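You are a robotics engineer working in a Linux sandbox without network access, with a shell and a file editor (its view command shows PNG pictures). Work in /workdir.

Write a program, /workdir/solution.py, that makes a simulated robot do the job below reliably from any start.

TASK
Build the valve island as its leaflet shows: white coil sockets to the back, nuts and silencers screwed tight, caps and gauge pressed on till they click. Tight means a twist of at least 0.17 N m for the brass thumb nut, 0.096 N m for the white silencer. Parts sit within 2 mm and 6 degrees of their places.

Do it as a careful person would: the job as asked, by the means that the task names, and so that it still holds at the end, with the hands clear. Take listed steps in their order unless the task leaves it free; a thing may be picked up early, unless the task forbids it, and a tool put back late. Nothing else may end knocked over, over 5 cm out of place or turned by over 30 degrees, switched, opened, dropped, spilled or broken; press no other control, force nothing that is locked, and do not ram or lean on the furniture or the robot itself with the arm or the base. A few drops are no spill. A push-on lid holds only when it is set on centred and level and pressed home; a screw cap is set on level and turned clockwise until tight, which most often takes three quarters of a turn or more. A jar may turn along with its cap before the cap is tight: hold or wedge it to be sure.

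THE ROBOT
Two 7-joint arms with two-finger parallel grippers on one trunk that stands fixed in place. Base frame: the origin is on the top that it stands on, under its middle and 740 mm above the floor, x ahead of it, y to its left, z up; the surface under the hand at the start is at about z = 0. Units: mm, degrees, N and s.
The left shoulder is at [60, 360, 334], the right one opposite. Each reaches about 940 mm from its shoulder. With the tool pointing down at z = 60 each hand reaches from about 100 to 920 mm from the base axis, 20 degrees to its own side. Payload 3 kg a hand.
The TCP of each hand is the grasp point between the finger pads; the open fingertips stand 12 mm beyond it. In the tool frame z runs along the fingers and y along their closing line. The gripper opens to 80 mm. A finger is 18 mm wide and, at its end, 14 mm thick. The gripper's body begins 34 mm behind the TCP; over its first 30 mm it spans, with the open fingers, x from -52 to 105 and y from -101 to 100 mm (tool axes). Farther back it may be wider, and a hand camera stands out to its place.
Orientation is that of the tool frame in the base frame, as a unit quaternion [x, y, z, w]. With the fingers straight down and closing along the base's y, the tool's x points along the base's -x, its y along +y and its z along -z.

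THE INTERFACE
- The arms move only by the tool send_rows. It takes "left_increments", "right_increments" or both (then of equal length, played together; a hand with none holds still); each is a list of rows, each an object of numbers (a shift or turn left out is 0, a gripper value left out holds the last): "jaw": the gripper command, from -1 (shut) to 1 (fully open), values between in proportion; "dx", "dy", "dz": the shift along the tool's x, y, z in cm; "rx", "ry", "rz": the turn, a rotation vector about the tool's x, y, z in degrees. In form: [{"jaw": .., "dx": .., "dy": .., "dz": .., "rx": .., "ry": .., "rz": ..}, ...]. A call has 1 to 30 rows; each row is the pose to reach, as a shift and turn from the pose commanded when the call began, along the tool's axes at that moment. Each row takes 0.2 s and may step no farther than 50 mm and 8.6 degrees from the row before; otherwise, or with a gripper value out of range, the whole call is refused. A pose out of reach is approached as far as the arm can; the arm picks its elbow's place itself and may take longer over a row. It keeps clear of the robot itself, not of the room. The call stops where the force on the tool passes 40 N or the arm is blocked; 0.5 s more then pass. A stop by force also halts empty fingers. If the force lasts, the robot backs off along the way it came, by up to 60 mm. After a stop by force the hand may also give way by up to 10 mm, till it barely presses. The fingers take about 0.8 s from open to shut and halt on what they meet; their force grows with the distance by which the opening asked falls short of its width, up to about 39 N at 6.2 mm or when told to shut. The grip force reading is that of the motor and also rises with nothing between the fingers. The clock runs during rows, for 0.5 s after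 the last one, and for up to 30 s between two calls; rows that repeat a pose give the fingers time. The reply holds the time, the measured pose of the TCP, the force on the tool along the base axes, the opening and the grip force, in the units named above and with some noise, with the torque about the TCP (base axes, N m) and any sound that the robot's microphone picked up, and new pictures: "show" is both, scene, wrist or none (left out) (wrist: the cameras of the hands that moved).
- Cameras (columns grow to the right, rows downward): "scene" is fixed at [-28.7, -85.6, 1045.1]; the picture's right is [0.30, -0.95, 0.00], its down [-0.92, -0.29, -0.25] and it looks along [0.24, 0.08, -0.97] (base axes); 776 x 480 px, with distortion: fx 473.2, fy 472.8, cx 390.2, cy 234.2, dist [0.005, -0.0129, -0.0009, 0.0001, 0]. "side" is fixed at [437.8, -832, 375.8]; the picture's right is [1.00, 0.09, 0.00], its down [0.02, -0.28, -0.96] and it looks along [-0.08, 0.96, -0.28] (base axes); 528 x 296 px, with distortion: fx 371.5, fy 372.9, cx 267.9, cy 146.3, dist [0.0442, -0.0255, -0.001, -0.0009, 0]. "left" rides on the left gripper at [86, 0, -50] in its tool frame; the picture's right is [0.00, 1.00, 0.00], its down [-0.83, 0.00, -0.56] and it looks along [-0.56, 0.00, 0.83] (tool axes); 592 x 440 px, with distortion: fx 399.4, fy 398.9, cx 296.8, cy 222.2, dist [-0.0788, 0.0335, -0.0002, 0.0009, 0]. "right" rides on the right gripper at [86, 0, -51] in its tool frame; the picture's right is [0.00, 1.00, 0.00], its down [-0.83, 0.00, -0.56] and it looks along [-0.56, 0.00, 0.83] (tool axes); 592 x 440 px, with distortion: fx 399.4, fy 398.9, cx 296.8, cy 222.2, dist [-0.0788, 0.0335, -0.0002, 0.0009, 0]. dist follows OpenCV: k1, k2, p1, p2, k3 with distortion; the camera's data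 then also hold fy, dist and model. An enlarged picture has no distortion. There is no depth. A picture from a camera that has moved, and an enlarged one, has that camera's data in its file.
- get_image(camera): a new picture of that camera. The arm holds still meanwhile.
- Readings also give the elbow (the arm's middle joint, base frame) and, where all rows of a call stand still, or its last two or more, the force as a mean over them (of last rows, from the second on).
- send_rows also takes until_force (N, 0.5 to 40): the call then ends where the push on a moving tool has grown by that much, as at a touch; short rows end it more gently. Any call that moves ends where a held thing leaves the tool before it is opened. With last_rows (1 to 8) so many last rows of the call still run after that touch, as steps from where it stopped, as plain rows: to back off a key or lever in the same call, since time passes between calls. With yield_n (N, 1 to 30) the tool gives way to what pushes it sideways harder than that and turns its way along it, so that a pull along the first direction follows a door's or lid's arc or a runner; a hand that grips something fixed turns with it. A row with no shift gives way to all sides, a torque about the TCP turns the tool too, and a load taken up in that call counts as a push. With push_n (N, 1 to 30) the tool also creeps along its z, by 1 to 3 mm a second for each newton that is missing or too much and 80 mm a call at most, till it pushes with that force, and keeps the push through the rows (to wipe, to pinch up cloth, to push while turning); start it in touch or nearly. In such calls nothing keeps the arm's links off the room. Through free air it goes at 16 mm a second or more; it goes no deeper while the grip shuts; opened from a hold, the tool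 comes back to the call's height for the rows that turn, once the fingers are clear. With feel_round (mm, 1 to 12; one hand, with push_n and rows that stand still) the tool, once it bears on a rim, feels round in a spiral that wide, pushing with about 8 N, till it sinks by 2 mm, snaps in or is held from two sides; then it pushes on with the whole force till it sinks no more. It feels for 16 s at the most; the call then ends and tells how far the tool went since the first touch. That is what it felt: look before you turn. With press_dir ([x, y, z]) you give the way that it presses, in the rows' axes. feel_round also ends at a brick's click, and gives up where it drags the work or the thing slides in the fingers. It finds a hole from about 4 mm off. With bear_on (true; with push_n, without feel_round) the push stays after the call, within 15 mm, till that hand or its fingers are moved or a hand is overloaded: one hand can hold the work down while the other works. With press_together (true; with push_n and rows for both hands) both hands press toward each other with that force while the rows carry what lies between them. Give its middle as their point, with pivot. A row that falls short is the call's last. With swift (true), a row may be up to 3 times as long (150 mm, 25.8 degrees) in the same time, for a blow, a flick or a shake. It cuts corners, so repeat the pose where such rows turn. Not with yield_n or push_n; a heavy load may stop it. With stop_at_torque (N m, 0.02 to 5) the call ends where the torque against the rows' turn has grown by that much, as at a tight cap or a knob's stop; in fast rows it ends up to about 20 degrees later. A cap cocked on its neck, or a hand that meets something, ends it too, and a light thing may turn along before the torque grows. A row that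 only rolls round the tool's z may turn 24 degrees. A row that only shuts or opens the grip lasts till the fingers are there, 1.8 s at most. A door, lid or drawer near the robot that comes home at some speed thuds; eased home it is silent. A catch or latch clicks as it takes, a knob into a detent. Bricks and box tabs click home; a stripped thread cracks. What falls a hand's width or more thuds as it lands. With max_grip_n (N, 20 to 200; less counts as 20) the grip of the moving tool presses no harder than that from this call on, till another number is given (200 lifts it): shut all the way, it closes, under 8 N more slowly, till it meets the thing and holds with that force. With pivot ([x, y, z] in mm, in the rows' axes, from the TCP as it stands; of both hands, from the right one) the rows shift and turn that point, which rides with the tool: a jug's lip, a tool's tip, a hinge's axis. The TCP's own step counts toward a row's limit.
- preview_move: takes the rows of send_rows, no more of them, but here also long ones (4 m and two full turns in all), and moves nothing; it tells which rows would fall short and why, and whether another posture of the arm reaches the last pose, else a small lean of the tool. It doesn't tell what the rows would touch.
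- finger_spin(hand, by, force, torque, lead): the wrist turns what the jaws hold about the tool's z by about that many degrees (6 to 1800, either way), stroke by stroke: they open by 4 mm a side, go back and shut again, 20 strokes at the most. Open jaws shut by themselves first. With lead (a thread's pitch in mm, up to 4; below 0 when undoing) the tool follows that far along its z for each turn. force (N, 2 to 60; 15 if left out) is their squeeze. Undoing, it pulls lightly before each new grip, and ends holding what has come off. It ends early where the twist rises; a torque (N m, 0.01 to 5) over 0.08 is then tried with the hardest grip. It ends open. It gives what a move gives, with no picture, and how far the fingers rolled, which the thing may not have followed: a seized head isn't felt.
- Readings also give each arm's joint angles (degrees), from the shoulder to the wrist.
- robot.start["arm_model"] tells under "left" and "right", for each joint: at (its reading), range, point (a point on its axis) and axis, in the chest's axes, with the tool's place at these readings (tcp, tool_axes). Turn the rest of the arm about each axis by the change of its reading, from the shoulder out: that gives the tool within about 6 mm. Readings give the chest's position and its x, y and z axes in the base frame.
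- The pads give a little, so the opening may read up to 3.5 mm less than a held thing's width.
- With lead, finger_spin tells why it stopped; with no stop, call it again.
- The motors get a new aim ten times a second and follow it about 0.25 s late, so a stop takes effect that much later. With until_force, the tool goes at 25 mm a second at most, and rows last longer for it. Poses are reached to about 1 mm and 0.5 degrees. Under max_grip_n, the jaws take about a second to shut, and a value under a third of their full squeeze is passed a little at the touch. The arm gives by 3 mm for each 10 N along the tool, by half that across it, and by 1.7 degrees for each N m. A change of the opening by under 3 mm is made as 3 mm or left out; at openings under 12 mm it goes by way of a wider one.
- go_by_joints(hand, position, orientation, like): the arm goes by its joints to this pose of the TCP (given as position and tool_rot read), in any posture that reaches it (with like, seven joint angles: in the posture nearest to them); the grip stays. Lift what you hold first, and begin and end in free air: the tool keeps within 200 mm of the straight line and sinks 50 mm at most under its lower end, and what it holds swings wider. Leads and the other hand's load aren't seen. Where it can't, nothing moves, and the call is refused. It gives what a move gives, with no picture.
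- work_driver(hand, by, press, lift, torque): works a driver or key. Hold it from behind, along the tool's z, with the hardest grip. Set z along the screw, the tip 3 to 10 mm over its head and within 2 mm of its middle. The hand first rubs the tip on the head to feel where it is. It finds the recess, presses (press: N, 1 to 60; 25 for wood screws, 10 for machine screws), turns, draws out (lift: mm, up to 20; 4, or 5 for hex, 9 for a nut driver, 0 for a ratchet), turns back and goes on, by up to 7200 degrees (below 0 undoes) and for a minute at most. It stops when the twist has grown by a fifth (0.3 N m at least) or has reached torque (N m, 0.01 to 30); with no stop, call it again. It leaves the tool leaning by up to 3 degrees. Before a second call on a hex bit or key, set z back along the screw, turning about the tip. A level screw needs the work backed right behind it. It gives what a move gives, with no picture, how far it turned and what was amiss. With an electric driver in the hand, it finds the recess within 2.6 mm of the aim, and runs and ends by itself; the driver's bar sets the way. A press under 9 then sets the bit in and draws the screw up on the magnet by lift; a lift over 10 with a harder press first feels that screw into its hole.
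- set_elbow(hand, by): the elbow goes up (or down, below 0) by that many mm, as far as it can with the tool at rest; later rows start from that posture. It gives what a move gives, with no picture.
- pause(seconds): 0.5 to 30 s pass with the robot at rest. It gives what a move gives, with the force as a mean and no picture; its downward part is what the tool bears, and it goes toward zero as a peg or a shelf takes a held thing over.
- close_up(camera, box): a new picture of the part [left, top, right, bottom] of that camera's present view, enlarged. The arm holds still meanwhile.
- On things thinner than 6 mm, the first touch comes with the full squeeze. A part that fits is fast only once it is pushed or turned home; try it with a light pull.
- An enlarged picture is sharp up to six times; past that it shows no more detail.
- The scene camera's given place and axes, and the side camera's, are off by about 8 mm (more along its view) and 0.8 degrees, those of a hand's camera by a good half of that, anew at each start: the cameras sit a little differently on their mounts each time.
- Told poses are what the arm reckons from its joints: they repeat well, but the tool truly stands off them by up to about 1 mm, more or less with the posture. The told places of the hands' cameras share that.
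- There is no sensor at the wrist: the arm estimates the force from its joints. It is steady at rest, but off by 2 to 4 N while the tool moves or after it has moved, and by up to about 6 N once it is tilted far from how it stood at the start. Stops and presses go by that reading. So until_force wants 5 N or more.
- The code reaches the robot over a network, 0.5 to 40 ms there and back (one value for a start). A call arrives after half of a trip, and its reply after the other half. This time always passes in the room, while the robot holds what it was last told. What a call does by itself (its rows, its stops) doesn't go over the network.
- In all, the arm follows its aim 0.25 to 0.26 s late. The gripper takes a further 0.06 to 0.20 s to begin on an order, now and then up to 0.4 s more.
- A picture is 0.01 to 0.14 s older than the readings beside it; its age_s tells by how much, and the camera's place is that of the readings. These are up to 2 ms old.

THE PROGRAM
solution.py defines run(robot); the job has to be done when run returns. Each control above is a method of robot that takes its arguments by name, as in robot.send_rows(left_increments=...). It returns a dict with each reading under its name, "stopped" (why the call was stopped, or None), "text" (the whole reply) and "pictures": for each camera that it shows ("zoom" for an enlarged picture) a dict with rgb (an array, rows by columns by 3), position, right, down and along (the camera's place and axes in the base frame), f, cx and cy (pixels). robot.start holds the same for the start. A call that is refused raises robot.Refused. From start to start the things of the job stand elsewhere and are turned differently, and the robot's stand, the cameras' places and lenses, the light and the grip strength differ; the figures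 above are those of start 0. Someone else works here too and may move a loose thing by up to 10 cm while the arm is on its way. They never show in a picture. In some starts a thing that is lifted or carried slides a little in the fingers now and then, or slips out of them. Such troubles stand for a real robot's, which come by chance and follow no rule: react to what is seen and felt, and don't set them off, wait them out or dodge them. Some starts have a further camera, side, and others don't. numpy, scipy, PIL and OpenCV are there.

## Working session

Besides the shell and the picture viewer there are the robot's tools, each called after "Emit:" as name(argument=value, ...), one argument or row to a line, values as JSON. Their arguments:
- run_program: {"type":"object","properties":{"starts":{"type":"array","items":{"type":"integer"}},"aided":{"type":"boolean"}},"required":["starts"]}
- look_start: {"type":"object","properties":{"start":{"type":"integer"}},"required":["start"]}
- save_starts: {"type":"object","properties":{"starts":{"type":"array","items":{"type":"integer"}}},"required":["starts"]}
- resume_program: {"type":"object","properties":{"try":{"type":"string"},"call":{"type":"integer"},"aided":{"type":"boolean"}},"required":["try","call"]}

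Start 0 reads:
time_s: 0.0
left_position: [482.0, 274.8, 365.2]
left_tool_rot: [0.0, 1.0, 0.0, 0.0]
left_wrist_force: [0.0, 0.0, 0.0]
left_wrist_torque: [0.0, 0.0, 0.0]
left_opening: 80.0
left_gripper_force: 0.0
left_joint angles: [6.5, -21.9, 4.4, 136.6, 1.8, 65.3, 9.9]
left_elbow: [18.1, 357.9, 658.1]
right_position: [613.2, -214.8, 326.4]
right_tool_rot: [0.0, 1.0, 0.0, 0.001]
right_wrist_force: [0.0, 0.0, 0.0]
right_wrist_torque: [0.0, 0.0, 0.0]
right_opening: 80.0
right_gripper_force: 0.0
right_joint angles: [10.1, 4.4, 4.7, 113.9, -0.4, 61.6, 15.0]
right_elbow: [162.9, -335.1, 643.0]
chest position: [-0.0, -0.1, 334.1]
chest axes: [[1.0, 0.0, 0.0], [0.0, 1.0, 0.0], [0.0, 0.0, 1.0]]
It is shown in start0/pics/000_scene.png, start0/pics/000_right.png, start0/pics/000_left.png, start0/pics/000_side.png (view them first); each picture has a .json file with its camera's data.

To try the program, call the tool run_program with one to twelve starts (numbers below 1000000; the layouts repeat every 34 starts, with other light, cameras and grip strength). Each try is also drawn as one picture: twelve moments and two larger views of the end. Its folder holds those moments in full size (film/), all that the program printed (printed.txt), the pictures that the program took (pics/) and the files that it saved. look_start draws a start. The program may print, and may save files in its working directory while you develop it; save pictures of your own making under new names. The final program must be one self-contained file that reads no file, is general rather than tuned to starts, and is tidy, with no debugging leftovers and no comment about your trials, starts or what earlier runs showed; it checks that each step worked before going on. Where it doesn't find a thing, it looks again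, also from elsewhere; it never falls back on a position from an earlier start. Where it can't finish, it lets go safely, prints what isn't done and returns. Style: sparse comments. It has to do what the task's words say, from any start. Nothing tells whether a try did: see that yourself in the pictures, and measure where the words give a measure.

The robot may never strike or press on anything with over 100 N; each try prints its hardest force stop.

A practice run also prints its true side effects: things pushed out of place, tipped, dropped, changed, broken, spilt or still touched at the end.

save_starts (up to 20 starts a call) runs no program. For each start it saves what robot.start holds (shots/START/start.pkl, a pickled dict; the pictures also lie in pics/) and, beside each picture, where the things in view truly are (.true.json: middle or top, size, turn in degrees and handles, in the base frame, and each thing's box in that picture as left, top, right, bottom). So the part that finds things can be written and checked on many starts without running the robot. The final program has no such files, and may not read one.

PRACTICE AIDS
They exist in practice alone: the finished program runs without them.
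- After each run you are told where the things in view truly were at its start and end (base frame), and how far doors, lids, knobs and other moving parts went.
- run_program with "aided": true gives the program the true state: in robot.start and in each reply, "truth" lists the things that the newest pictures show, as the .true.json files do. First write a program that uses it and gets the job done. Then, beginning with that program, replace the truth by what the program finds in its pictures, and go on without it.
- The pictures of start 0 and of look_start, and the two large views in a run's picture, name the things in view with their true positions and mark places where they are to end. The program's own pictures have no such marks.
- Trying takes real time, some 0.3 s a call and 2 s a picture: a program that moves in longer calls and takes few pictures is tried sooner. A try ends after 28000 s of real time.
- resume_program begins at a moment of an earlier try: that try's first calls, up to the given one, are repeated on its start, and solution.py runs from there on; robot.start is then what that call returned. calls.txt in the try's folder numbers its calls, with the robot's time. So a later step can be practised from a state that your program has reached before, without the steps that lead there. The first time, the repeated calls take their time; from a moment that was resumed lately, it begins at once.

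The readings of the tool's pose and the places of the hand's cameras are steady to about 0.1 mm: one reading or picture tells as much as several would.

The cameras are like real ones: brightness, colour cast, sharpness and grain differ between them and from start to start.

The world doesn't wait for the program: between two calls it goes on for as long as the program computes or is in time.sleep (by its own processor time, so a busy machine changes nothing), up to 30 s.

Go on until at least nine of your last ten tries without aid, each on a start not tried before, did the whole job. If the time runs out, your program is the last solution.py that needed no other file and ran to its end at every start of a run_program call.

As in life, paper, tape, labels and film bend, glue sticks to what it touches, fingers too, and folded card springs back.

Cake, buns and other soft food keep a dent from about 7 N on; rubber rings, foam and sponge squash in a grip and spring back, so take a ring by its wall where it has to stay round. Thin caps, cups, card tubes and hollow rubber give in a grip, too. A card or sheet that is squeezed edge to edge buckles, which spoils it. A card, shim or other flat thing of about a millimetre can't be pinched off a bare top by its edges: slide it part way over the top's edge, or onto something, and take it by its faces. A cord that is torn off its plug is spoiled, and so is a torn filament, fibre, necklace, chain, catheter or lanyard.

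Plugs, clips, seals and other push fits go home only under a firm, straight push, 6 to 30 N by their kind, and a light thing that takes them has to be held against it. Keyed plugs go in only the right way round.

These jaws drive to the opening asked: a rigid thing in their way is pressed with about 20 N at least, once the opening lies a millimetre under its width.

```bash
cd /workdir; ls -laR . | head -50; cat start0/pics/*.json; nproc; free -g; python3 -c "import cv2, numpy, scipy; print(cv2.__version__, numpy.__version__, scipy.__version__)"
```

```text
.:
total 16
drwxr-xr-x  4 agent agent 4096 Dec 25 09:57 .
drwxr-xr-x 22 root  root  4096 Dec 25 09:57 ..
drwxr-xr-x  2 agent agent 4096 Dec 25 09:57 pics
drwxr-xr-x  3 agent agent 4096 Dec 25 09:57 start0

./pics:
total 8
drwxr-xr-x 2 agent agent 4096 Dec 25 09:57 .
drwxr-xr-x 4 agent agent 4096 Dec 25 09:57 ..

./start0:
total 12
drwxr-xr-x 3 agent agent 4096 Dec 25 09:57 .
drwxr-xr-x 4 agent agent 4096 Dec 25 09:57 ..
drwxr-xr-x 2 agent agent 4096 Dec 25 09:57 pics

./start0/pics:
total 1344
drwxr-xr-x 2 agent agent   4096 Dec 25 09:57 .
drwxr-xr-x 3 agent agent   4096 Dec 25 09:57 ..
-rw-r--r-- 1 agent agent    270 Jan  1  1970 000_left.json
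-rw-r--r-- 1 agent agent 329076 Jan  1  1970 000_left.png
-rw-r--r-- 1 agent agent    272 Jan  1  1970 000_right.json
-rw-r--r-- 1 agent agent 281553 Jan  1  1970 000_right.png
-rw-r--r-- 1 agent agent    272 Jan  1  1970 000_scene.json
-rw-r--r-- 1 agent agent 483680 Jan  1  1970 000_scene.png
-rw-r--r-- 1 agent agent    272 Jan  1  1970 000_side.json
-rw-r--r-- 1 agent agent 246975 Jan  1  1970 000_side.png
{"position": [396.3, 275.2, 415.4], "right": [-0.0002, 1.0, 0.0006], "down": [0.827, -0.0002, 0.5622], "along": [0.5622, 0.0006, -0.827], "f": 399.4, "cx": 296.8, "cy": 222.2, "fy": 398.9, "dist": [-0.0788, 0.0335, -0.0002, 0.0009, 0], "model": "radial", "age_s": 0.031}{"position": [526.4, -214.5, 377.6], "right": [0.0012, 1.0, 0.0013], "down": [0.8264, -0.0017, 0.5632], "along": [0.5632, 0.0004, -0.8264], "f": 399.4, "cx": 296.8, "cy": 222.2, "fy": 398.9, "dist": [-0.0788, 0.0335, -0.0002, 0.0009, 0], "model": "radial", "age_s": 0.023}{"position": [-28.7, -85.6, 1045.1], "right": [0.3041, -0.9526, 0.0], "down": [-0.9231, -0.2947, -0.247], "along": [0.2353, 0.0751, -0.969], "f": 473.2, "cx": 390.2, "cy": 234.2, "fy": 472.8, "dist": [0.005, -0.0129, -0.0009, 0.0001, 0], "model": "radial", "age_s": 0.045}{"position": [437.8, -832.0, 375.8], "right": [0.9964, 0.085, 0.0], "down": [0.024, -0.2812, -0.9593], "along": [-0.0815, 0.9559, -0.2823], "f": 371.5, "cx": 267.9, "cy": 146.3, "fy": 372.9, "dist": [0.0442, -0.0255, -0.001, -0.0009, 0], "model": "radial", "age_s": 0.044}2
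               total        used        free      shared  buff/cache   available
Mem:               3           0           3           0           0           3
Swap:              0           0           0
4.12.0 2.3.5 1.16.1
```

View /workdir/start0/pics/000_scene.png

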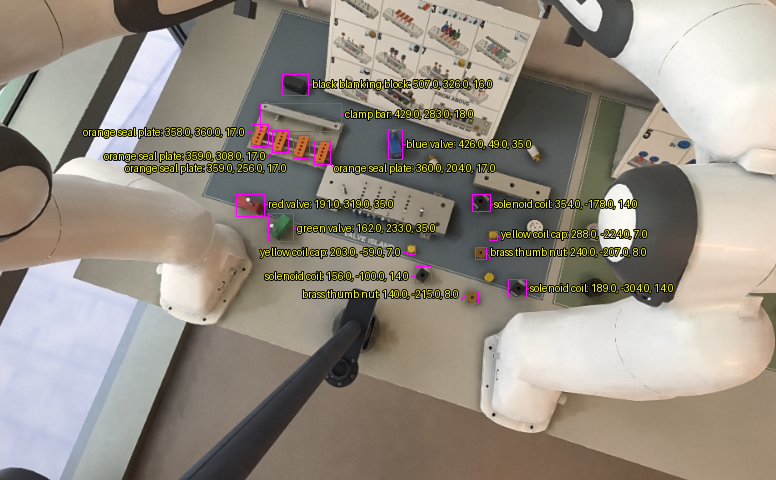

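View /workdir/start0/pics/000_right.png

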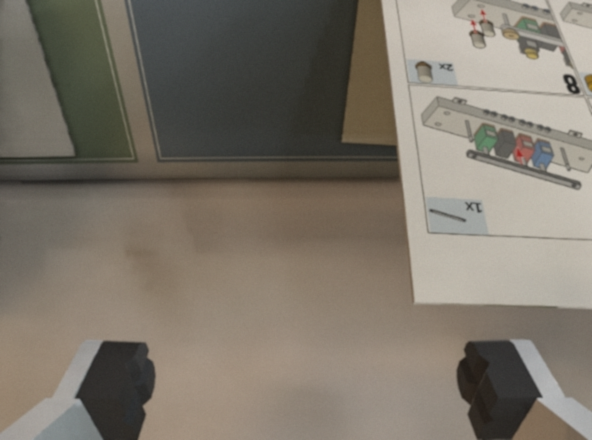

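View /workdir/start0/pics/000_left.png

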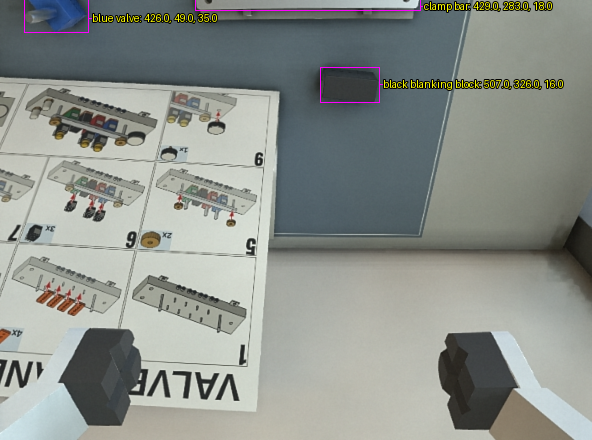

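View /workdir/start0/pics/000_side.png

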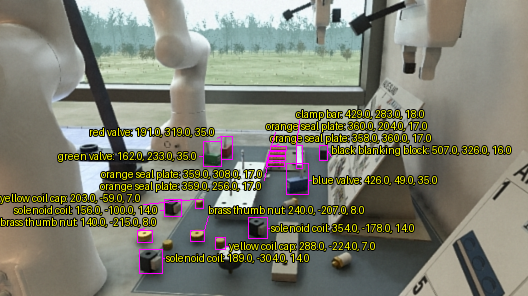

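Emit:
save_starts(
  starts=[0,1,2,3,4,5,6,7,8,9,10,11,12,13,14,15,16],
)

```text
shots/0: start.pkl, pics/000_scene.true.json, pics/000_right.true.json, pics/000_left.true.json, pics/000_side.true.json
shots/1: start.pkl, pics/000_scene.true.json, pics/000_right.true.json, pics/000_left.true.json, pics/000_side.true.json
shots/2: start.pkl, pics/000_scene.true.json, pics/000_right.true.json, pics/000_left.true.json, pics/000_side.true.json
shots/3: start.pkl, pics/000_scene.true.json, pics/000_right.true.json, pics/000_left.true.json, pics/000_side.true.json
shots/4: start.pkl, pics/000_scene.true.json, pics/000_right.true.json, pics/000_left.true.json, pics/000_side.true.json
shots/5: start.pkl, pics/000_scene.true.json, pics/000_right.true.json, pics/000_left.true.json, pics/000_side.true.json
shots/6: start.pkl, pics/000_scene.true.json, pics/000_right.true.json, pics/000_left.true.json, pics/000_side.true.json
shots/7: start.pkl, pics/000_scene.true.json, pics/000_right.true.json, pics/000_left.true.json, pics/000_side.true.json
shots/8: start.pkl, pics/000_scene.true.json, pics/000_right.true.json, pics/000_left.true.json, pics/000_side.true.json
shots/9: start.pkl, pics/000_scene.true.json, pics/000_right.true.json, pics/000_left.true.json, pics/000_side.true.json
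shots/10: start.pkl, pics/000_scene.true.json, pics/000_right.true.json, pics/000_left.true.json, pics/000_side.true.json
shots/11: start.pkl, pics/000_scene.true.json, pics/000_right.true.json, pics/000_left.true.json, pics/000_side.true.json
shots/12: start.pkl, pics/000_scene.true.json, pics/000_right.true.json, pics/000_left.true.json, pics/000_side.true.json
shots/13: start.pkl, pics/000_scene.true.json, pics/000_right.true.json, pics/000_left.true.json, pics/000_side.true.json
shots/14: start.pkl, pics/000_scene.true.json, pics/000_right.true.json, pics/000_left.true.json, pics/000_side.true.json
shots/15: start.pkl, pics/000_scene.true.json, pics/000_right.true.json, pics/000_left.true.json, pics/000_side.true.json
shots/16: start.pkl, pics/000_scene.true.json, pics/000_right.true.json, pics/000_left.true.json, pics/000_side.true.json
```

Emit:
save_starts(
  starts=[17,18,19,20,21,22,23,24,25,26,27,28,29,30,31,32,33],
)

```text
shots/17: start.pkl, pics/000_scene.true.json, pics/000_right.true.json, pics/000_left.true.json, pics/000_side.true.json
shots/18: start.pkl, pics/000_scene.true.json, pics/000_right.true.json, pics/000_left.true.json, pics/000_side.true.json
shots/19: start.pkl, pics/000_scene.true.json, pics/000_right.true.json, pics/000_left.true.json, pics/000_side.true.json
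shots/20: start.pkl, pics/000_scene.true.json, pics/000_right.true.json, pics/000_left.true.json, pics/000_side.true.json
shots/21: start.pkl, pics/000_scene.true.json, pics/000_right.true.json, pics/000_left.true.json, pics/000_side.true.json
shots/22: start.pkl, pics/000_scene.true.json, pics/000_right.true.json, pics/000_left.true.json, pics/000_side.true.json
shots/23: start.pkl, pics/000_scene.true.json, pics/000_right.true.json, pics/000_left.true.json, pics/000_side.true.json
shots/24: start.pkl, pics/000_scene.true.json, pics/000_right.true.json, pics/000_left.true.json, pics/000_side.true.json
shots/25: start.pkl, pics/000_scene.true.json, pics/000_right.true.json, pics/000_left.true.json, pics/000_side.true.json
shots/26: start.pkl, pics/000_scene.true.json, pics/000_right.true.json, pics/000_left.true.json, pics/000_side.true.json
shots/27: start.pkl, pics/000_scene.true.json, pics/000_right.true.json, pics/000_left.true.json, pics/000_side.true.json
shots/28: start.pkl, pics/000_scene.true.json, pics/000_right.true.json, pics/000_left.true.json, pics/000_side.true.json
shots/29: start.pkl, pics/000_scene.true.json, pics/000_right.true.json, pics/000_left.true.json, pics/000_side.true.json
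shots/30: start.pkl, pics/000_scene.true.json, pics/000_right.true.json, pics/000_left.true.json, pics/000_side.true.json
shots/31: start.pkl, pics/000_scene.true.json, pics/000_right.true.json, pics/000_left.true.json, pics/000_side.true.json
shots/32: start.pkl, pics/000_scene.true.json, pics/000_right.true.json, pics/000_left.true.json, pics/000_side.true.json
shots/33: start.pkl, pics/000_scene.true.json, pics/000_right.true.json, pics/000_left.true.json, pics/000_side.true.json
```

```bash
cd /workdir; ls shots/0 shots/0/pics; cat shots/0/pics/000_scene.true.json; echo; python3 -c "
import pickle
d=pickle.load(open('shots/0/start.pkl','rb'))
for k,v in d.items():
    if k=='pictures':
        for c,p in v.items(): print(c,{kk:(vv if kk!='rgb' else vv.shape) for kk,vv in p.items()})
    else: print(k,':',v)
"
```

```text
shots/0:
pics
start.pkl

shots/0/pics:
000_left.json
000_left.png
000_left.true.json
000_right.json
000_right.png
000_right.true.json
000_scene.json
000_scene.png
000_scene.true.json
000_side.json
000_side.png
000_side.true.json
{"time_s": 0.0, "things": [{"name": "orange seal plate", "centre": [358.0, 360.0, 17.0], "size": [22.0, 52.0, 5.0], "yaw": -89.0, "tilt": 0, "foot_top_z": [14.0, 19.0], "box": [251, 124, 268, 146]}, {"name": "orange seal plate", "centre": [359.0, 308.0, 17.0], "size": [22.0, 52.0, 5.0], "yaw": -89.0, "tilt": 0, "foot_top_z": [14.0, 19.0], "box": [272, 130, 288, 152]}, {"name": "orange seal plate", "centre": [359.0, 256.0, 17.0], "size": [22.0, 52.0, 5.0], "yaw": -89.0, "tilt": 0, "foot_top_z": [14.0, 19.0], "box": [293, 135, 309, 158]}, {"name": "orange seal plate", "centre": [360.0, 204.0, 17.0], "size": [22.0, 52.0, 5.0], "yaw": -89.0, "tilt": 0, "foot_top_z": [14.0, 19.0], "box": [314, 141, 330, 164]}, {"name": "blue valve",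 "centre": [426.0, 49.0, 35.0], "size": [22.0, 52.0, 69.0], "yaw": -60.0, "tilt": 0, "foot_top_z": [0.0, 69.0], "box": [388, 129, 402, 159]}, {"name": "red valve", "centre": [191.0, 319.0, 35.0], "size": [22.0, 52.0, 69.0], "yaw": 173.0, "tilt": 0, "foot_top_z": [0.0, 69.0], "box": [236, 194, 264, 216]}, {"name": "green valve", "centre": [162.0, 233.0, 35.0], "size": [22.0, 52.0, 69.0], "yaw": 72.0, "tilt": 0, "foot_top_z": [0.0, 69.0], "box": [268, 213, 293, 241]}, {"name": "black blanking block", "centre": [507.0, 326.0, 16.0], "size": [22.0, 52.0, 32.0], "yaw": -5.0, "tilt": 0, "foot_top_z": [0.0, 32.0], "box": [282, 74, 308, 95]}, {"name": "clamp bar", "centre": [429.0, 283.0, 18.0], "size": [198.0, 16.0, 8.0], "yaw": -89.0, "tilt": 0, "foot_top_z": [14.0, 22.0], "box": [260, 103, 341, 131]}, {"name": "solenoid coil", "centre": [156.0, -100.0, 14.0], "size": [22.0, 33.0, 28.0], "yaw": -110.0, "tilt": 0, "foot_top_z": [0.0, 28.0], "box": [415, 266, 431, 283]}, {"name": "solenoid coil", "centre": [354.0, -178.0, 14.0], "size": [22.0, 33.0, 28.0], "yaw": -125.0, "tilt": 0, "foot_top_z": [0.0, 28.0], "box": [472, 194, 490, 211]}, {"name": "solenoid coil", "centre": [189.0, -304.0, 14.0], "size": [22.0, 33.0, 28.0], "yaw": -111.0, "tilt": 0, "foot_top_z": [0.0, 28.0], "box": [508, 279, 526, 297]}, {"name": "brass thumb nut", "centre": [140.0, -215.0, 8.0], "size": [25.0, 24.0, 15.0], "yaw": -133.0, "tilt": 0, "foot_top_z": [0.0, 15.0], "box": [465, 291, 478, 303]}, {"name": "brass thumb nut", "centre": [240.0, -207.0, 8.0], "size": [25.0, 24.0, 15.0], "yaw": 43.0, "tilt": 0, "foot_top_z": [0.0, 15.0], "box": [475, 247, 486, 259]}, {"name": "yellow coil cap", "centre": [203.0, -59.0, 7.0], "size": [18.0, 18.0, 14.0], "yaw": 40.0, "tilt": 0, "foot_top_z": [0.0, 14.0], "box":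 [407, 245, 415, 254]}, {"name": "yellow coil cap", "centre": [288.0, -224.0, 7.0], "size": [18.0, 18.0, 14.0], "yaw": 79.0, "tilt": 0, "foot_top_z": [0.0, 14.0], "box": [489, 231, 497, 240]}]}
stopped : None
text : time_s: 0.0
left_position: [482.0, 274.8, 365.2]
left_tool_rot: [0.0, 1.0, 0.0, 0.0]
left_wrist_force: [0.0, 0.0, 0.0]
left_wrist_torque: [0.0, 0.0, 0.0]
left_opening: 80.0
left_gripper_force: 0.0
left_joint angles: [6.5, -21.9, 4.4, 136.6, 1.8, 65.3, 9.9]
left_elbow: [18.1, 357.9, 658.1]
right_position: [613.2, -214.8, 326.4]
right_tool_rot: [0.0, 1.0, 0.0, 0.001]
right_wrist_force: [0.0, 0.0, 0.0]
right_wrist_torque: [0.0, 0.0, 0.0]
right_opening: 80.0
right_gripper_force: 0.0
right_joint angles: [10.1, 4.4, 4.7, 113.9, -0.4, 61.6, 15.0]
right_elbow: [162.9, -335.1, 643.0]
chest position: [-0.0, -0.1, 334.1]
chest axes: [[1.0, 0.0, 0.0], [0.0, 1.0, 0.0], [0.0, 0.0, 1.0]]
time_s : 0.0
left_position : [482.0, 274.8, 365.2]
left_tool_rot : [0.0, 1.0, 0.0, 0.0]
left_wrist_force : [0.0, 0.0, 0.0]
left_wrist_torque : [0.0, 0.0, 0.0]
left_opening : 80.0
left_gripper_force : 0.0
left_joint angles : [6.5, -21.9, 4.4, 136.6, 1.8, 65.3, 9.9]
left_elbow : [18.1, 357.9, 658.1]
right_position : [613.2, -214.8, 326.4]
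right_tool_rot : [0.0, 1.0, 0.0, 0.001]
right_wrist_force : [0.0, 0.0, 0.0]
right_wrist_torque : [0.0, 0.0, 0.0]
right_opening : 80.0
right_gripper_force : 0.0
right_joint angles : [10.1, 4.4, 4.7, 113.9, -0.4, 61.6, 15.0]
right_elbow : [162.9, -335.1, 643.0]
chest position : [-0.0, -0.1, 334.1]
chest axes : [[1.0, 0.0, 0.0], [0.0, 1.0, 0.0], [0.0, 0.0, 1.0]]
scene {'position': array([ -28.7,  -85.6, 1045.1]), 'right': array([ 0.3041, -0.9526,  0.    ]), 'down': array([-0.9231, -0.2947, -0.247 ]), 'along': array([ 0.2353,  0.0751, -0.969 ]), 'f': 473.2, 'cx': 390.2, 'cy': 234.2, 'fy': 472.8, 'dist': array([ 0.005 , -0.0129, -0.0009,  0.0001,  0.    ]), 'model': 'radial', 'age_s': 0.045, 'rgb': (480, 776, 3)}
right {'position': array([ 526.4, -214.5,  377.6]), 'right': array([0.0012, 1.    , 0.0013]), 'down': array([ 0.8264, -0.0017,  0.5632]), 'along': array([ 5.632e-01,  4.000e-04, -8.264e-01]), 'f': 399.4, 'cx': 296.8, 'cy': 222.2, 'fy': 398.9, 'dist': array([-0.0788,  0.0335, -0.0002,  0.0009,  0.    ]), 'model': 'radial', 'age_s': 0.023, 'rgb': (440, 592, 3)}
left {'position': array([396.3, 275.2, 415.4]), 'right': array([-2.e-04,  1.e+00,  6.e-04]), 'down': array([ 8.270e-01, -2.000e-04,  5.622e-01]), 'along': array([ 5.622e-01,  6.000e-04, -8.270e-01]), 'f': 399.4, 'cx': 296.8, 'cy': 222.2, 'fy': 398.9, 'dist': array([-0.0788,  0.0335, -0.0002,  0.0009,  0.    ]), 'model': 'radial', 'age_s': 0.031, 'rgb': (440, 592, 3)}
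side {'position': array([ 437.8, -832. ,  375.8]), 'right': array([0.9964, 0.085 , 0.    ]), 'down': array([ 0.024 , -0.2812, -0.9593]), 'along': array([-0.0815,  0.9559, -0.2823]), 'f': 371.5, 'cx': 267.9, 'cy': 146.3, 'fy': 372.9, 'dist': array([ 0.0442, -0.0255, -0.001 , -0.0009,  0.    ]), 'model': 'radial', 'age_s': 0.044, 'rgb': (296, 528, 3)}
arm_model : {'left': {'at': [6.53, -21.91, 4.44, 136.58, 1.81, 65.26, 9.94], 'range': [[-164.0, 164.0], [-99.0, 99.0], [-164.0, 164.0], [6.0, 174.0], [-164.0, 164.0], [-33.0, 179.0], [-209.0, 119.0]], 'point': [[60.0, 360.0, 0.0], [60.0, 360.0, 0.0], [-57.2, 373.4, 293.2], [17.9, 358.4, 323.9], [395.1, 289.9, 238.3], [395.1, 289.9, 238.3], [481.8, 274.8, 131.3]], 'axis': [[0.0, 0.0, -1.0], [0.1138, 0.9935, 0.0], [0.3707, -0.0425, -0.9278], [0.1849, 0.9823, 0.0289], [-0.8949, 0.1561, 0.4181], [0.1719, 0.9851, 0.0001], [-0.0004, -0.0001, 1.0]], 'slides': [False, False, False, False, False, False, False], 'tcp': [481.9, 274.8, 31.3], 'tool_axes': [[-1.0, -0.0008, -0.0004], [-0.0008, 1.0, 0.0001], [0.0004, 0.0001, -1.0]]}, 'right': {'at': [10.1, 4.38, 4.72, 113.93, -0.38, 61.62, 15.0], 'range': [[-164.0, 164.0], [-99.0, 99.0], [-164.0, 164.0], [6.0, 174.0], [-164.0, 164.0], [-33.0, 179.0], [-209.0, 119.0]], 'point': [[60.0, -360.0, 0.0], [60.0, -360.0, 0.0], [83.7, -355.8, 315.1], [163.3, -334.7, 308.8], [527.8, -237.7, 199.5], [527.8, -237.7, 199.5], [612.9, -214.9, 92.6]], 'axis': [[0.0, 0.0, 1.0], [-0.1753, 0.9845, 0.0], [0.0751, 0.0134, 0.9971], [-0.2554, 0.9668, 0.0063], [0.8505, 0.2278, -0.474], [-0.2584, 0.966, 0.0005], [0.0013, 0.0009, -1.0]], 'slides': [False, False, False, False, False, False, False], 'tcp': [613.1, -214.8, -7.4], 'tool_axes': [[-1.0, 0.0005, -0.0013], [0.0004, 1.0, 0.0009], [0.0013, 0.0009, -1.0]]}}
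```

```bash
cd /workdir; mkdir -p tmp; python3 -c "
import pickle,cv2,numpy as np
for g in range(0,34,6):
    ims=[]
    for s in range(g,min(g+6,34)):
        d=pickle.load(open(f'shots/{s}/start.pkl','rb'))
        im=d['pictures']['scene']['rgb'][:,:,::-1].copy()
        print(s,im.shape,list(d['pictures']), d['left_position'],d['right_position'],d['pictures']['scene']['position'],d['pictures']['scene']['f'], d['pictures']['left']['f'], d['pictures']['left']['rgb'].shape, d['chest position'])
        im=cv2.resize(im,(776,480))
        cv2.putText(im,str(s),(10,30),0,1,(0,0,255),2)
        ims.append(im)
    while len(ims)<6: ims.append(ims[0]*0)
    cv2.imwrite(f'tmp/sheet{g}.png',np.vstack([np.hstack(ims[i:i+2]) for i in (0,2,4)]))
"
```

```text
0 (480, 776, 3) ['scene', 'right', 'left', 'side'] [482.0, 274.8, 365.2] [613.2, -214.8, 326.4] [ -28.7  -85.6 1045.1] 473.2 399.4 (440, 592, 3) [-0.0, -0.1, 334.1]
1 (480, 776, 3) ['scene', 'right', 'left', 'side'] [455.1, 322.1, 380.3] [540.6, -78.2, 379.9] [ -18.2  -70.1 1092.3] 547.5 399.4 (440, 592, 3) [0.1, -0.2, 333.9]
2 (480, 776, 3) ['scene', 'right', 'left', 'side'] [347.8, 539.2, 304.2] [621.0, 9.5, 371.8] [ 264.6  260.6 1171.3] 586.2 399.4 (440, 592, 3) [-0.1, -0.1, 334.0]
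3 (480, 776, 3) ['scene', 'right', 'left', 'side'] [453.3, 399.7, 318.5] [573.5, -360.0, 318.3] [ -55.2  -42.6 1140.1] 655.6 399.4 (440, 592, 3) [0.0, -0.1, 334.1]
4 (480, 776, 3) ['scene', 'right', 'left', 'side'] [68.5, 779.7, 285.3] [558.1, 45.4, 320.3] [  32.4  233.7 1121.3] 516.5 399.4 (440, 592, 3) [-0.0, -0.1, 334.1]
5 (480, 776, 3) ['scene', 'right', 'left', 'side'] [474.3, 363.7, 294.8] [515.4, -124.5, 321.6] [-108.3   96.6 1122.5] 534.8 399.4 (440, 592, 3) [-0.2, 0.0, 333.9]
6 (480, 776, 3) ['scene', 'right', 'left', 'side'] [478.5, 430.7, 330.9] [628.9, -54.9, 354.1] [-92.8   6.6 883.5] 375.1 399.4 (440, 592, 3) [-0.0, 0.0, 334.1]
7 (480, 776, 3) ['scene', 'right', 'left', 'side'] [540.3, 35.9, 305.8] [573.2, -360.1, 305.5] [ -92.6   29.8 1095.2] 574.2 399.4 (440, 592, 3) [0.1, -0.1, 333.9]
8 (480, 776, 3) ['scene', 'right', 'left', 'side'] [549.8, 297.6, 330.7] [655.3, -198.5, 323.5] [-9.490e+01 -7.000e-01  8.815e+02] 370.8 399.4 (440, 592, 3) [-0.2, -0.1, 334.0]
9 (480, 776, 3) ['scene', 'right', 'left', 'side'] [505.5, 214.9, 327.7] [538.3, -164.2, 354.1] [ -77.1  -20.1 1078.3] 655.6 399.4 (440, 592, 3) [-0.2, -0.1, 333.8]
10 (480, 776, 3) ['scene', 'right', 'left', 'side'] [476.9, 354.7, 274.6] [572.5, -360.0, 274.1] [ -40.3  -76.5 1123.7] 655.6 399.4 (440, 592, 3) [0.0, 0.0, 334.1]
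11 (480, 776, 3) ['scene', 'right', 'left', 'side'] [561.6, 305.2, 353.7] [635.0, -141.6, 299.2] [  50.4  -47.9 1097.6] 537.4 399.4 (440, 592, 3) [0.1, 0.1, 334.1]
12 (480, 776, 3) ['scene', 'right', 'left', 'side'] [368.3, 562.1, 288.3] [607.6, 11.5, 286.4] [-96.8  10.5 880.7] 394.6 399.4 (440, 592, 3) [-0.1, 0.0, 334.0]
13 (480, 776, 3) ['scene', 'right', 'left', 'side'] [340.2, 435.4, 331.8] [560.8, 37.6, 320.3] [  17.6  -30.7 1085.3] 655.6 399.4 (440, 592, 3) [-0.1, 0.0, 334.1]
14 (480, 776, 3) ['scene', 'right', 'left', 'side'] [494.2, 469.7, 310.9] [482.9, -41.9, 379.1] [ -48.3   16.7 1087.7] 655.6 399.4 (440, 592, 3) [-0.1, 0.1, 334.0]
15 (480, 776, 3) ['scene', 'right', 'left', 'side'] [473.8, 475.2, 354.5] [573.3, -359.7, 241.0] [-94.6   6.6 882. ] 402.2 399.4 (440, 592, 3) [-0.0, 0.1, 334.1]
16 (480, 776, 3) ['scene', 'right', 'left', 'side'] [396.5, 411.9, 381.1] [566.5, 43.7, 380.4] [ -69.3  101.9 1067.5] 655.6 399.4 (440, 592, 3) [0.1, -0.1, 334.1]
17 (480, 776, 3) ['scene', 'right', 'left', 'side'] [369.5, 504.1, 350.8] [588.1, 38.3, 336.6] [  55.8   75.8 1053.9] 609.7 399.4 (440, 592, 3) [-0.1, -0.2, 334.0]
18 (480, 776, 3) ['scene', 'right', 'left', 'side'] [538.5, 217.2, 292.4] [581.2, -257.6, 300.5] [  91.9 -152.9 1053. ] 499.5 399.4 (440, 592, 3) [-0.1, 0.1, 334.2]
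19 (480, 776, 3) ['scene', 'right', 'left', 'side'] [387.9, 543.0, 308.3] [574.1, 2.1, 338.1] [  12.6  -90.6 1112.4] 570.5 399.4 (440, 592, 3) [-0.0, -0.1, 334.1]
20 (480, 776, 3) ['scene', 'right', 'left', 'side'] [448.0, 500.2, 367.5] [571.7, 4.8, 341.3] [-93.8   8.  882.8] 335.8 399.4 (440, 592, 3) [0.2, 0.1, 334.2]
21 (480, 776, 3) ['scene', 'right', 'left', 'side'] [507.9, 358.4, 331.4] [481.7, -57.2, 370.0] [ -74.    -3.  1068.5] 655.6 399.4 (440, 592, 3) [0.0, 0.0, 334.1]
22 (480, 776, 3) ['scene', 'right', 'left', 'side'] [389.5, 486.8, 333.5] [483.6, 30.8, 351.7] [  44.2  -65.4 1100.2] 565.7 399.4 (440, 592, 3) [-0.0, 0.1, 334.0]
23 (480, 776, 3) ['scene', 'right', 'left', 'side'] [459.7, 266.0, 317.0] [512.0, -167.2, 356.2] [ 108.9   56.3 1074.2] 655.6 399.4 (440, 592, 3) [0.1, -0.0, 333.9]
24 (480, 776, 3) ['scene', 'right', 'left', 'side'] [455.1, 493.8, 315.2] [477.5, 84.1, 374.1] [   7.5  148.9 1147.5] 466.0 399.4 (440, 592, 3) [0.1, -0.1, 334.0]
25 (480, 776, 3) ['scene', 'right', 'left', 'side'] [607.2, 293.7, 289.3] [563.3, -149.7, 321.4] [ 125.2   17.9 1139.8] 572.6 399.4 (440, 592, 3) [-0.0, -0.1, 334.0]
26 (480, 776, 3) ['scene', 'right', 'left', 'side'] [475.9, 277.1, 320.9] [563.3, -188.7, 339.9] [ -75.1  -82.8 1075.5] 655.6 399.4 (440, 592, 3) [0.1, 0.1, 334.0]
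27 (480, 776, 3) ['scene', 'right', 'left', 'side'] [465.6, 385.7, 311.9] [565.9, -47.7, 322.0] [  37.9  202.7 1071.6] 630.9 399.4 (440, 592, 3) [0.0, -0.0, 334.2]
28 (480, 776, 3) ['scene', 'right', 'left', 'side'] [594.4, 246.5, 286.8] [568.1, -169.3, 271.8] [  63.1  102.7 1046.4] 596.0 399.4 (440, 592, 3) [0.1, 0.0, 333.9]
29 (480, 776, 3) ['scene', 'right', 'left', 'side'] [413.1, 503.5, 376.9] [556.1, 64.2, 286.4] [ 257.   483.9 1225.3] 592.0 399.4 (440, 592, 3) [0.0, 0.1, 334.0]
30 (480, 776, 3) ['scene', 'right', 'left', 'side'] [341.1, 495.3, 294.3] [483.6, 39.4, 380.2] [ -53.5  150.3 1127.1] 655.6 399.4 (440, 592, 3) [0.1, 0.1, 334.0]
31 (480, 776, 3) ['scene', 'right', 'left', 'side'] [424.2, 470.9, 291.8] [484.7, -13.3, 346.6] [-94.8  12.6 882.6] 383.2 399.4 (440, 592, 3) [0.0, 0.0, 334.2]
32 (480, 776, 3) ['scene', 'right', 'left', 'side'] [405.2, 494.2, 382.5] [550.8, 100.8, 303.5] [ -50.7  -53.7 1060.6] 528.3 399.4 (440, 592, 3) [0.1, -0.0, 333.9]
33 (480, 776, 3) ['scene', 'right', 'left', 'side'] [471.8, 408.7, 282.1] [548.3, -1.4, 327.3] [   8.3   22.6 1111.8] 592.0 399.4 (440, 592, 3) [-0.1, -0.0, 334.1]
```

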